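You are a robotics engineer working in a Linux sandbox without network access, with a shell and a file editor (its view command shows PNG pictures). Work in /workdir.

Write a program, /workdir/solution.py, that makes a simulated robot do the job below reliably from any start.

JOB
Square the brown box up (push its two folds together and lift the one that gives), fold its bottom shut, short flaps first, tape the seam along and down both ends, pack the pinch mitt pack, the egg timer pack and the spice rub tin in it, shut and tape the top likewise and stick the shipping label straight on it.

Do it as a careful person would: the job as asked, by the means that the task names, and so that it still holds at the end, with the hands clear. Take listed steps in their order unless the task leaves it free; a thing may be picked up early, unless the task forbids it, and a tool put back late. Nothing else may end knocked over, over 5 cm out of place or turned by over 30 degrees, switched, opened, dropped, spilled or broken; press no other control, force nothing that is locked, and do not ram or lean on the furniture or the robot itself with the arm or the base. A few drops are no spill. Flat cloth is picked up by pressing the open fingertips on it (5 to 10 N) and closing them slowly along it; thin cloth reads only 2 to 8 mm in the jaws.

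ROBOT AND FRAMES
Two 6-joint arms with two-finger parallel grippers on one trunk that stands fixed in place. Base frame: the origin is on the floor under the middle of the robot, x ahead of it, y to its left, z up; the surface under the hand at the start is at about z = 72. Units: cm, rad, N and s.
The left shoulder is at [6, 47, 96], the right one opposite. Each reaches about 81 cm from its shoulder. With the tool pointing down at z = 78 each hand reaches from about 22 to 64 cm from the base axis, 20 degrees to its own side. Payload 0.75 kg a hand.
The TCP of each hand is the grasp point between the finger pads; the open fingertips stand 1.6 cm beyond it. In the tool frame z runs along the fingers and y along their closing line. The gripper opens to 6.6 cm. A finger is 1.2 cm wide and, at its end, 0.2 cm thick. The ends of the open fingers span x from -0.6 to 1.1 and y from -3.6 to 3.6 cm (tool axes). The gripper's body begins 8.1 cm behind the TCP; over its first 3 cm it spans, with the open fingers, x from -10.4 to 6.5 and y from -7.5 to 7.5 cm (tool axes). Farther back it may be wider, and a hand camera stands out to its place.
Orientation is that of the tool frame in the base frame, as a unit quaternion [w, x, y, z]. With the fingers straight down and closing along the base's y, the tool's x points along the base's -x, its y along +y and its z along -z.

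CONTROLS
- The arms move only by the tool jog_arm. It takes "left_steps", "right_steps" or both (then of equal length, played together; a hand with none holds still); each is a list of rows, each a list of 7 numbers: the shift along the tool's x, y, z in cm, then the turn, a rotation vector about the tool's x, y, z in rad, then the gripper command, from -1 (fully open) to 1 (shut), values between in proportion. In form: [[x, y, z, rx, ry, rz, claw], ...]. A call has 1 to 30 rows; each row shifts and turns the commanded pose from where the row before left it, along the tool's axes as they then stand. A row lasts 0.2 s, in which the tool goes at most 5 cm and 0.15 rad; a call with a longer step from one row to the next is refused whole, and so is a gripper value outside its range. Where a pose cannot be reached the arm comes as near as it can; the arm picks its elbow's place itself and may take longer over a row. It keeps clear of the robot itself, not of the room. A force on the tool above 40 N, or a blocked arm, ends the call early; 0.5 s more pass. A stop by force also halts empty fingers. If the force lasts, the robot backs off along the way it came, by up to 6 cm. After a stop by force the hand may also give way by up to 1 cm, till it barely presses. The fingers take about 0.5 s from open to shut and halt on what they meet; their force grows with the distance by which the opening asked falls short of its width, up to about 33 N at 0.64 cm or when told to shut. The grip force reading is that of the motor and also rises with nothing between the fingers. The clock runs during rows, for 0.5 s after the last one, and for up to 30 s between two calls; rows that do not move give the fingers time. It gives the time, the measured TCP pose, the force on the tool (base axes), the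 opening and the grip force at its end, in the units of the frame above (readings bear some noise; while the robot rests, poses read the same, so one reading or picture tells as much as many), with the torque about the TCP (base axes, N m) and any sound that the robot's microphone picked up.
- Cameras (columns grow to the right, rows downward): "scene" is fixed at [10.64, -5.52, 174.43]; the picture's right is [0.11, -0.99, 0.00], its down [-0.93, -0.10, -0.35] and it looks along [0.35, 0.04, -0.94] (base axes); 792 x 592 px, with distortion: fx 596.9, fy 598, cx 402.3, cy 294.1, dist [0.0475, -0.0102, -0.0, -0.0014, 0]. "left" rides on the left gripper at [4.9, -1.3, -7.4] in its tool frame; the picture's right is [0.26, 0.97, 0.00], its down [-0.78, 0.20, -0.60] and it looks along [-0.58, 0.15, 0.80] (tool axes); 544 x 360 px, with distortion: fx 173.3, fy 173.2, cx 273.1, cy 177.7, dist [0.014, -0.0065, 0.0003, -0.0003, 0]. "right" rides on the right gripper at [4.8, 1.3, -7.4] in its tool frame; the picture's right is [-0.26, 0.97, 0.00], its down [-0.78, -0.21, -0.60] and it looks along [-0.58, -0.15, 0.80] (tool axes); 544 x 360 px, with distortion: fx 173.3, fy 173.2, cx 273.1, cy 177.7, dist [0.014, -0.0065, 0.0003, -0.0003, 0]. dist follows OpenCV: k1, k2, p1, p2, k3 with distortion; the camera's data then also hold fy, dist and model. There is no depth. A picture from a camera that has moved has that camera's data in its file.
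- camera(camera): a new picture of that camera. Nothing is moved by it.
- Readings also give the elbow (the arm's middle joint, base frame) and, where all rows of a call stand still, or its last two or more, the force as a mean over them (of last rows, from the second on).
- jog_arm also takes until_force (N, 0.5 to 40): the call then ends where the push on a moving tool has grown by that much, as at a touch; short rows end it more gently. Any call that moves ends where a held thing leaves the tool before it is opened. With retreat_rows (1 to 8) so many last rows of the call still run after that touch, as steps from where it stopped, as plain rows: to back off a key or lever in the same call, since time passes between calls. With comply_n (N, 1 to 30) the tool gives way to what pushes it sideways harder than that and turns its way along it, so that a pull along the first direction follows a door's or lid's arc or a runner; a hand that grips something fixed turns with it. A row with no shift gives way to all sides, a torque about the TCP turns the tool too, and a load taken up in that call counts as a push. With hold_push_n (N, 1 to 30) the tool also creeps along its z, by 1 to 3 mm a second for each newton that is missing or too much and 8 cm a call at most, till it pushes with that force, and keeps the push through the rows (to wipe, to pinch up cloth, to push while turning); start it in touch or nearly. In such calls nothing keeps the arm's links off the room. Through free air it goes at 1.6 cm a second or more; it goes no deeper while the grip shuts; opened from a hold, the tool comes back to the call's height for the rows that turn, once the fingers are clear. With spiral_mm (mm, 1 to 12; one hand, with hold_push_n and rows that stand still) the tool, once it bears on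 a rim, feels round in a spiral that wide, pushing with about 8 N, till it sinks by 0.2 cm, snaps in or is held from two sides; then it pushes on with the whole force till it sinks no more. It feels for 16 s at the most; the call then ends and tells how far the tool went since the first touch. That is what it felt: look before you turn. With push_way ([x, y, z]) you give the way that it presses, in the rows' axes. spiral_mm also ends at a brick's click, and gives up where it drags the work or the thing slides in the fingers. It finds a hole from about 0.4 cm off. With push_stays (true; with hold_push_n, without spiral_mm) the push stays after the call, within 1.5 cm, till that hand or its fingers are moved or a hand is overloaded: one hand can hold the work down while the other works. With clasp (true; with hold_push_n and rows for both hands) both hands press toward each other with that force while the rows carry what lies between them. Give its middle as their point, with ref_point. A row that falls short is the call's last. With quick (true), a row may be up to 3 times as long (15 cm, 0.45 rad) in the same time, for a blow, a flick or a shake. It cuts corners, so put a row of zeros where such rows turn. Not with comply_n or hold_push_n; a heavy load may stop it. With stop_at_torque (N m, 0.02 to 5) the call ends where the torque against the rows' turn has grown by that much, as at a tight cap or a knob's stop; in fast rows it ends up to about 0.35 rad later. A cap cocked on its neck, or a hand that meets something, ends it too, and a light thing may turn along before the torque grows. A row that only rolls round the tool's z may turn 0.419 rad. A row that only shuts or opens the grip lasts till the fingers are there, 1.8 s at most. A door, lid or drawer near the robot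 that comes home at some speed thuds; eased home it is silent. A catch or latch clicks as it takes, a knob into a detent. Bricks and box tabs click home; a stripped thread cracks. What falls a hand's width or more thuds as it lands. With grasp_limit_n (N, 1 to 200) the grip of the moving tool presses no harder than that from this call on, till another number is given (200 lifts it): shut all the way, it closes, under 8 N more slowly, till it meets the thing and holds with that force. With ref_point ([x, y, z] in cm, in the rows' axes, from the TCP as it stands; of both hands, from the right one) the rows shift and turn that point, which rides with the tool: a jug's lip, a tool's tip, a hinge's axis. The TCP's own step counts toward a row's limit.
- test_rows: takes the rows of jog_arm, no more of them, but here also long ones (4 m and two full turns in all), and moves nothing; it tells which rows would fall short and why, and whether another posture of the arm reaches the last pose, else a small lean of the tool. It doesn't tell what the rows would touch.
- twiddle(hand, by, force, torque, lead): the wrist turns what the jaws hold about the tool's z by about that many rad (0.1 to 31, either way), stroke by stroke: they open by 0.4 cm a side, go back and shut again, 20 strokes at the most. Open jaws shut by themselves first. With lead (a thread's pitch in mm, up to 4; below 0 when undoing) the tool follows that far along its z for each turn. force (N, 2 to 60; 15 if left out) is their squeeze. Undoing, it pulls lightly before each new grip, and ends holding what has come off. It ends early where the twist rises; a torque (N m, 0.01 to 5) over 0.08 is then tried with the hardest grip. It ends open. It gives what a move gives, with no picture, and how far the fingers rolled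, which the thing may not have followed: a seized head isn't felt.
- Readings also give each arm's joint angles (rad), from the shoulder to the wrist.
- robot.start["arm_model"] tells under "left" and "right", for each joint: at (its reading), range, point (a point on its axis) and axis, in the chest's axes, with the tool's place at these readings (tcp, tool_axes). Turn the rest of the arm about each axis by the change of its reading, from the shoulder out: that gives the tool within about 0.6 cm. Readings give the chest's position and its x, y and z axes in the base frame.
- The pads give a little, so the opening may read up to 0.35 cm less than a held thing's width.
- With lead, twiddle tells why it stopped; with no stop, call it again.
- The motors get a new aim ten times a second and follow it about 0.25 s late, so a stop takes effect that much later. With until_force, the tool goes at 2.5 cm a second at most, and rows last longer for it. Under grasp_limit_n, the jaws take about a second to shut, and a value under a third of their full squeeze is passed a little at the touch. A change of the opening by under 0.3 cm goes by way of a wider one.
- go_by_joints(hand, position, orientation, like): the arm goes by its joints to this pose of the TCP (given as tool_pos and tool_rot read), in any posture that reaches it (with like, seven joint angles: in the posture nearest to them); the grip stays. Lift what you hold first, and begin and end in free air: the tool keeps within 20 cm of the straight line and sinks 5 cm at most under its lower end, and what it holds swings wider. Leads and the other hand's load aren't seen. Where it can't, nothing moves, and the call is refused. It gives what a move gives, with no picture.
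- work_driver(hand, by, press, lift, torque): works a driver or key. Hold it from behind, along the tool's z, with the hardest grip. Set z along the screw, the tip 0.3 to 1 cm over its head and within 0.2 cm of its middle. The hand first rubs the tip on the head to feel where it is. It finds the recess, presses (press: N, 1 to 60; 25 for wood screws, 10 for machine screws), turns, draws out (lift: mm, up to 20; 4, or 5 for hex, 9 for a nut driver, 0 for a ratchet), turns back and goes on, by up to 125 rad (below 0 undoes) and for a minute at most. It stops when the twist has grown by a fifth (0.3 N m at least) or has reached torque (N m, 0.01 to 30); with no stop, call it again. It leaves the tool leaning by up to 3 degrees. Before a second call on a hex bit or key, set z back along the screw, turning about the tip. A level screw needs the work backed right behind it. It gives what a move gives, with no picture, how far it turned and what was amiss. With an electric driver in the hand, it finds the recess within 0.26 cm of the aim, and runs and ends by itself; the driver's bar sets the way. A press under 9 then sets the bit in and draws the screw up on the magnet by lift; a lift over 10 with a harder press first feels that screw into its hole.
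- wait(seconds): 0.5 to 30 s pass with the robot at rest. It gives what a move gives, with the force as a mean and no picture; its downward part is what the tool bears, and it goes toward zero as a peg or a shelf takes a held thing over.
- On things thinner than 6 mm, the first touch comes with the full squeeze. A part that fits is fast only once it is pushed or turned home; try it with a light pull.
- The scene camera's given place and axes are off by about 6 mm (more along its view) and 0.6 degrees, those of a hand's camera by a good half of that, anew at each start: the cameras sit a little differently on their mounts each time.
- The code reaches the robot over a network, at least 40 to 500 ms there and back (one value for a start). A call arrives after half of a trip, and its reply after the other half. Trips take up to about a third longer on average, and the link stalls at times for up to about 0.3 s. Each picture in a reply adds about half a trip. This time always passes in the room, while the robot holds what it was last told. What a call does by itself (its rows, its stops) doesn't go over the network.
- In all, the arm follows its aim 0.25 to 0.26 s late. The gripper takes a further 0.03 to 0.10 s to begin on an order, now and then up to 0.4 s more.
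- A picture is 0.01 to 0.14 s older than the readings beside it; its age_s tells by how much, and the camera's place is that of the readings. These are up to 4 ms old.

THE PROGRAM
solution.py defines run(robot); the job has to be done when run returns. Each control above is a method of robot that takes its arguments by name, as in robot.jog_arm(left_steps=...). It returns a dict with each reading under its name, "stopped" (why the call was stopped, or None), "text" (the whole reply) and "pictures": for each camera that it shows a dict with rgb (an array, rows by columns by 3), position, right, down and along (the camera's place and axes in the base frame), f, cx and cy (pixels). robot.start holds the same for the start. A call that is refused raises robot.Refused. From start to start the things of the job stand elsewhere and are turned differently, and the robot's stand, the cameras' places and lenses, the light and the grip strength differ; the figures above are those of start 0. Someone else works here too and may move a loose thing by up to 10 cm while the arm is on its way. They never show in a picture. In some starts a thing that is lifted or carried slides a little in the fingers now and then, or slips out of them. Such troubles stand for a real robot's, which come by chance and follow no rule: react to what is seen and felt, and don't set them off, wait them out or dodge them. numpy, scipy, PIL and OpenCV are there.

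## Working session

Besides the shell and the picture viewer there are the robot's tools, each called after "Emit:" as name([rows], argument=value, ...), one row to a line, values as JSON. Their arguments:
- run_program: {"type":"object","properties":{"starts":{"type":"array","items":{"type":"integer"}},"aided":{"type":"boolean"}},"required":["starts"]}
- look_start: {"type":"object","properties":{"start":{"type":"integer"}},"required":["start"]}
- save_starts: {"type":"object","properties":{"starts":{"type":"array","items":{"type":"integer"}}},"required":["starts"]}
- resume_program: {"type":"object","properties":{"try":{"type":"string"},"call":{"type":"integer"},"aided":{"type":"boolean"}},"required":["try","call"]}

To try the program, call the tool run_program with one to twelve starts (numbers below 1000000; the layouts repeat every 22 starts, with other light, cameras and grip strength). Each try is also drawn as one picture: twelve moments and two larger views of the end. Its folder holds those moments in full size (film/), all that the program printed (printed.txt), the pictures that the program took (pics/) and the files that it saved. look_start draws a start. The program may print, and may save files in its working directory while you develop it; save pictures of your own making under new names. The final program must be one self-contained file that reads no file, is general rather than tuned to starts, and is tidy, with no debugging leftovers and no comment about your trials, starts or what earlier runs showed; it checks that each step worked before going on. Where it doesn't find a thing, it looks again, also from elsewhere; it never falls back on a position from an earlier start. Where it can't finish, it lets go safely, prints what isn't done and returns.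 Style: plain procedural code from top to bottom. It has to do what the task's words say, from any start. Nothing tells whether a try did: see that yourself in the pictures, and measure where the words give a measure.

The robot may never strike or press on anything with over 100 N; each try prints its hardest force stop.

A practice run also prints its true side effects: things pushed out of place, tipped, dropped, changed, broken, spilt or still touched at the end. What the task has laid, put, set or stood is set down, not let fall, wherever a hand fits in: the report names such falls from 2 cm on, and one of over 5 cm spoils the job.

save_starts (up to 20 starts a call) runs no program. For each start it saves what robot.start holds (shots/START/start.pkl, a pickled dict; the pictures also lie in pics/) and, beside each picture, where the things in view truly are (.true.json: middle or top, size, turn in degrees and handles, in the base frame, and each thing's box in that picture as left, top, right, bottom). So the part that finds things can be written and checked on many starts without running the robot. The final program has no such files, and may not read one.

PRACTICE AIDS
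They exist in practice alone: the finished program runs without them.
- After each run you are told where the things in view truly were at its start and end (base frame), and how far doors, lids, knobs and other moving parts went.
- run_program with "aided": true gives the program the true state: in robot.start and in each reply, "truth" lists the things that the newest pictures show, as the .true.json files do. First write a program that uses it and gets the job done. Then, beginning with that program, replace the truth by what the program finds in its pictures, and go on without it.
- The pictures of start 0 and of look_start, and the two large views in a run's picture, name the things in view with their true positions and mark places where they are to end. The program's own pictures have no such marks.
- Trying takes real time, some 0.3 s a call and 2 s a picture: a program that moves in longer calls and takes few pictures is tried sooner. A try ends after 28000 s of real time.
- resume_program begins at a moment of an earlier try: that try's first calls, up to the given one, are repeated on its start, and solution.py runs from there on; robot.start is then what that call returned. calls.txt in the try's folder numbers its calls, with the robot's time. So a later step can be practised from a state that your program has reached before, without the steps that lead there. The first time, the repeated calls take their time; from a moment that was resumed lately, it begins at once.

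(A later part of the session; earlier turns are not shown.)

View /workdir/runs/117_start499/film.png

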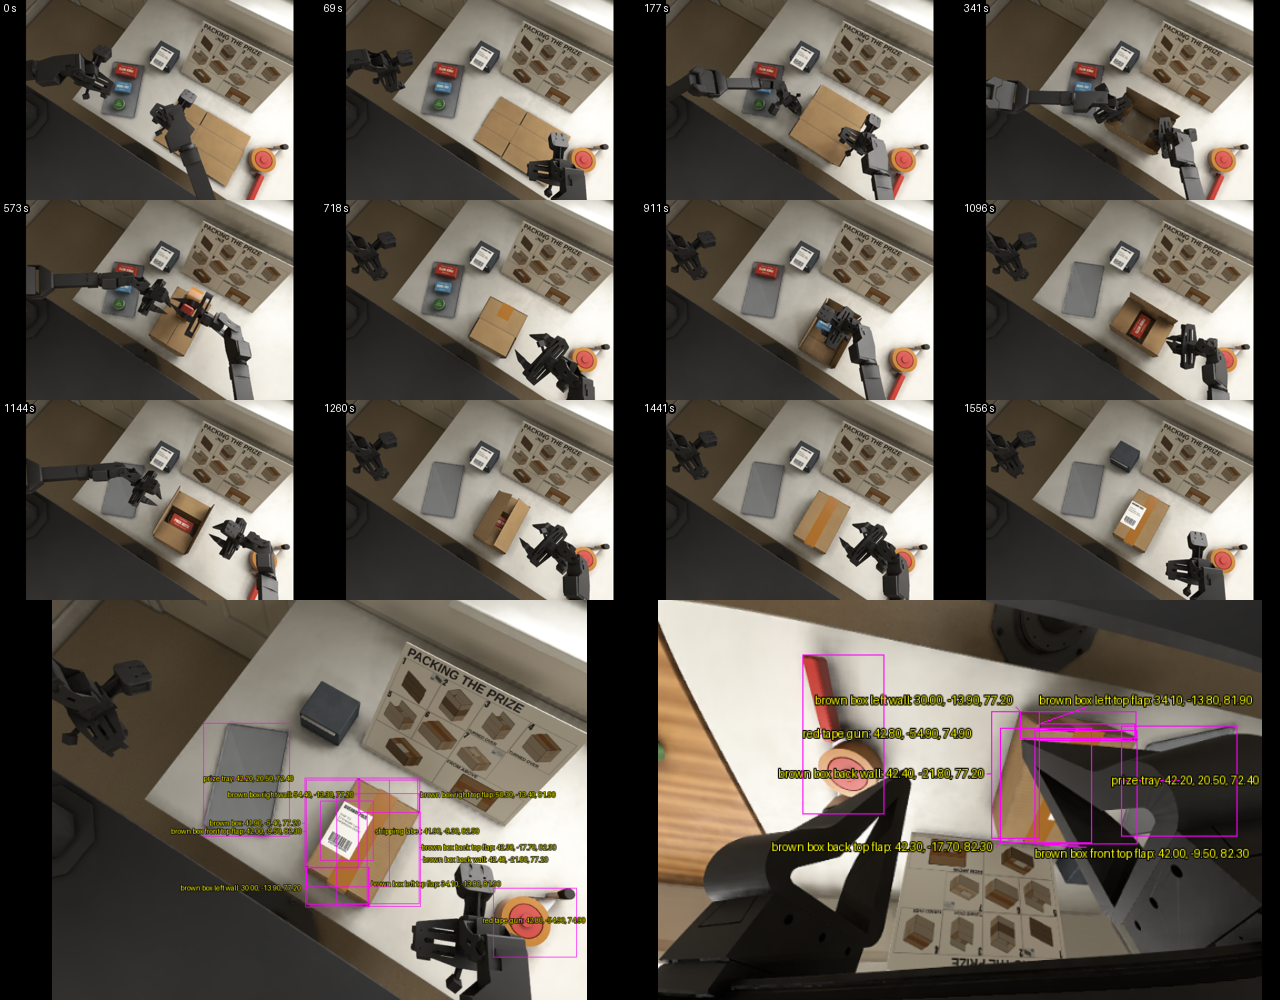

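```bash
cd /workdir && cmp solution.py dev/final_116.py && python3 -m py_compile solution.py && echo "final in place"
```

```text
final in place
```

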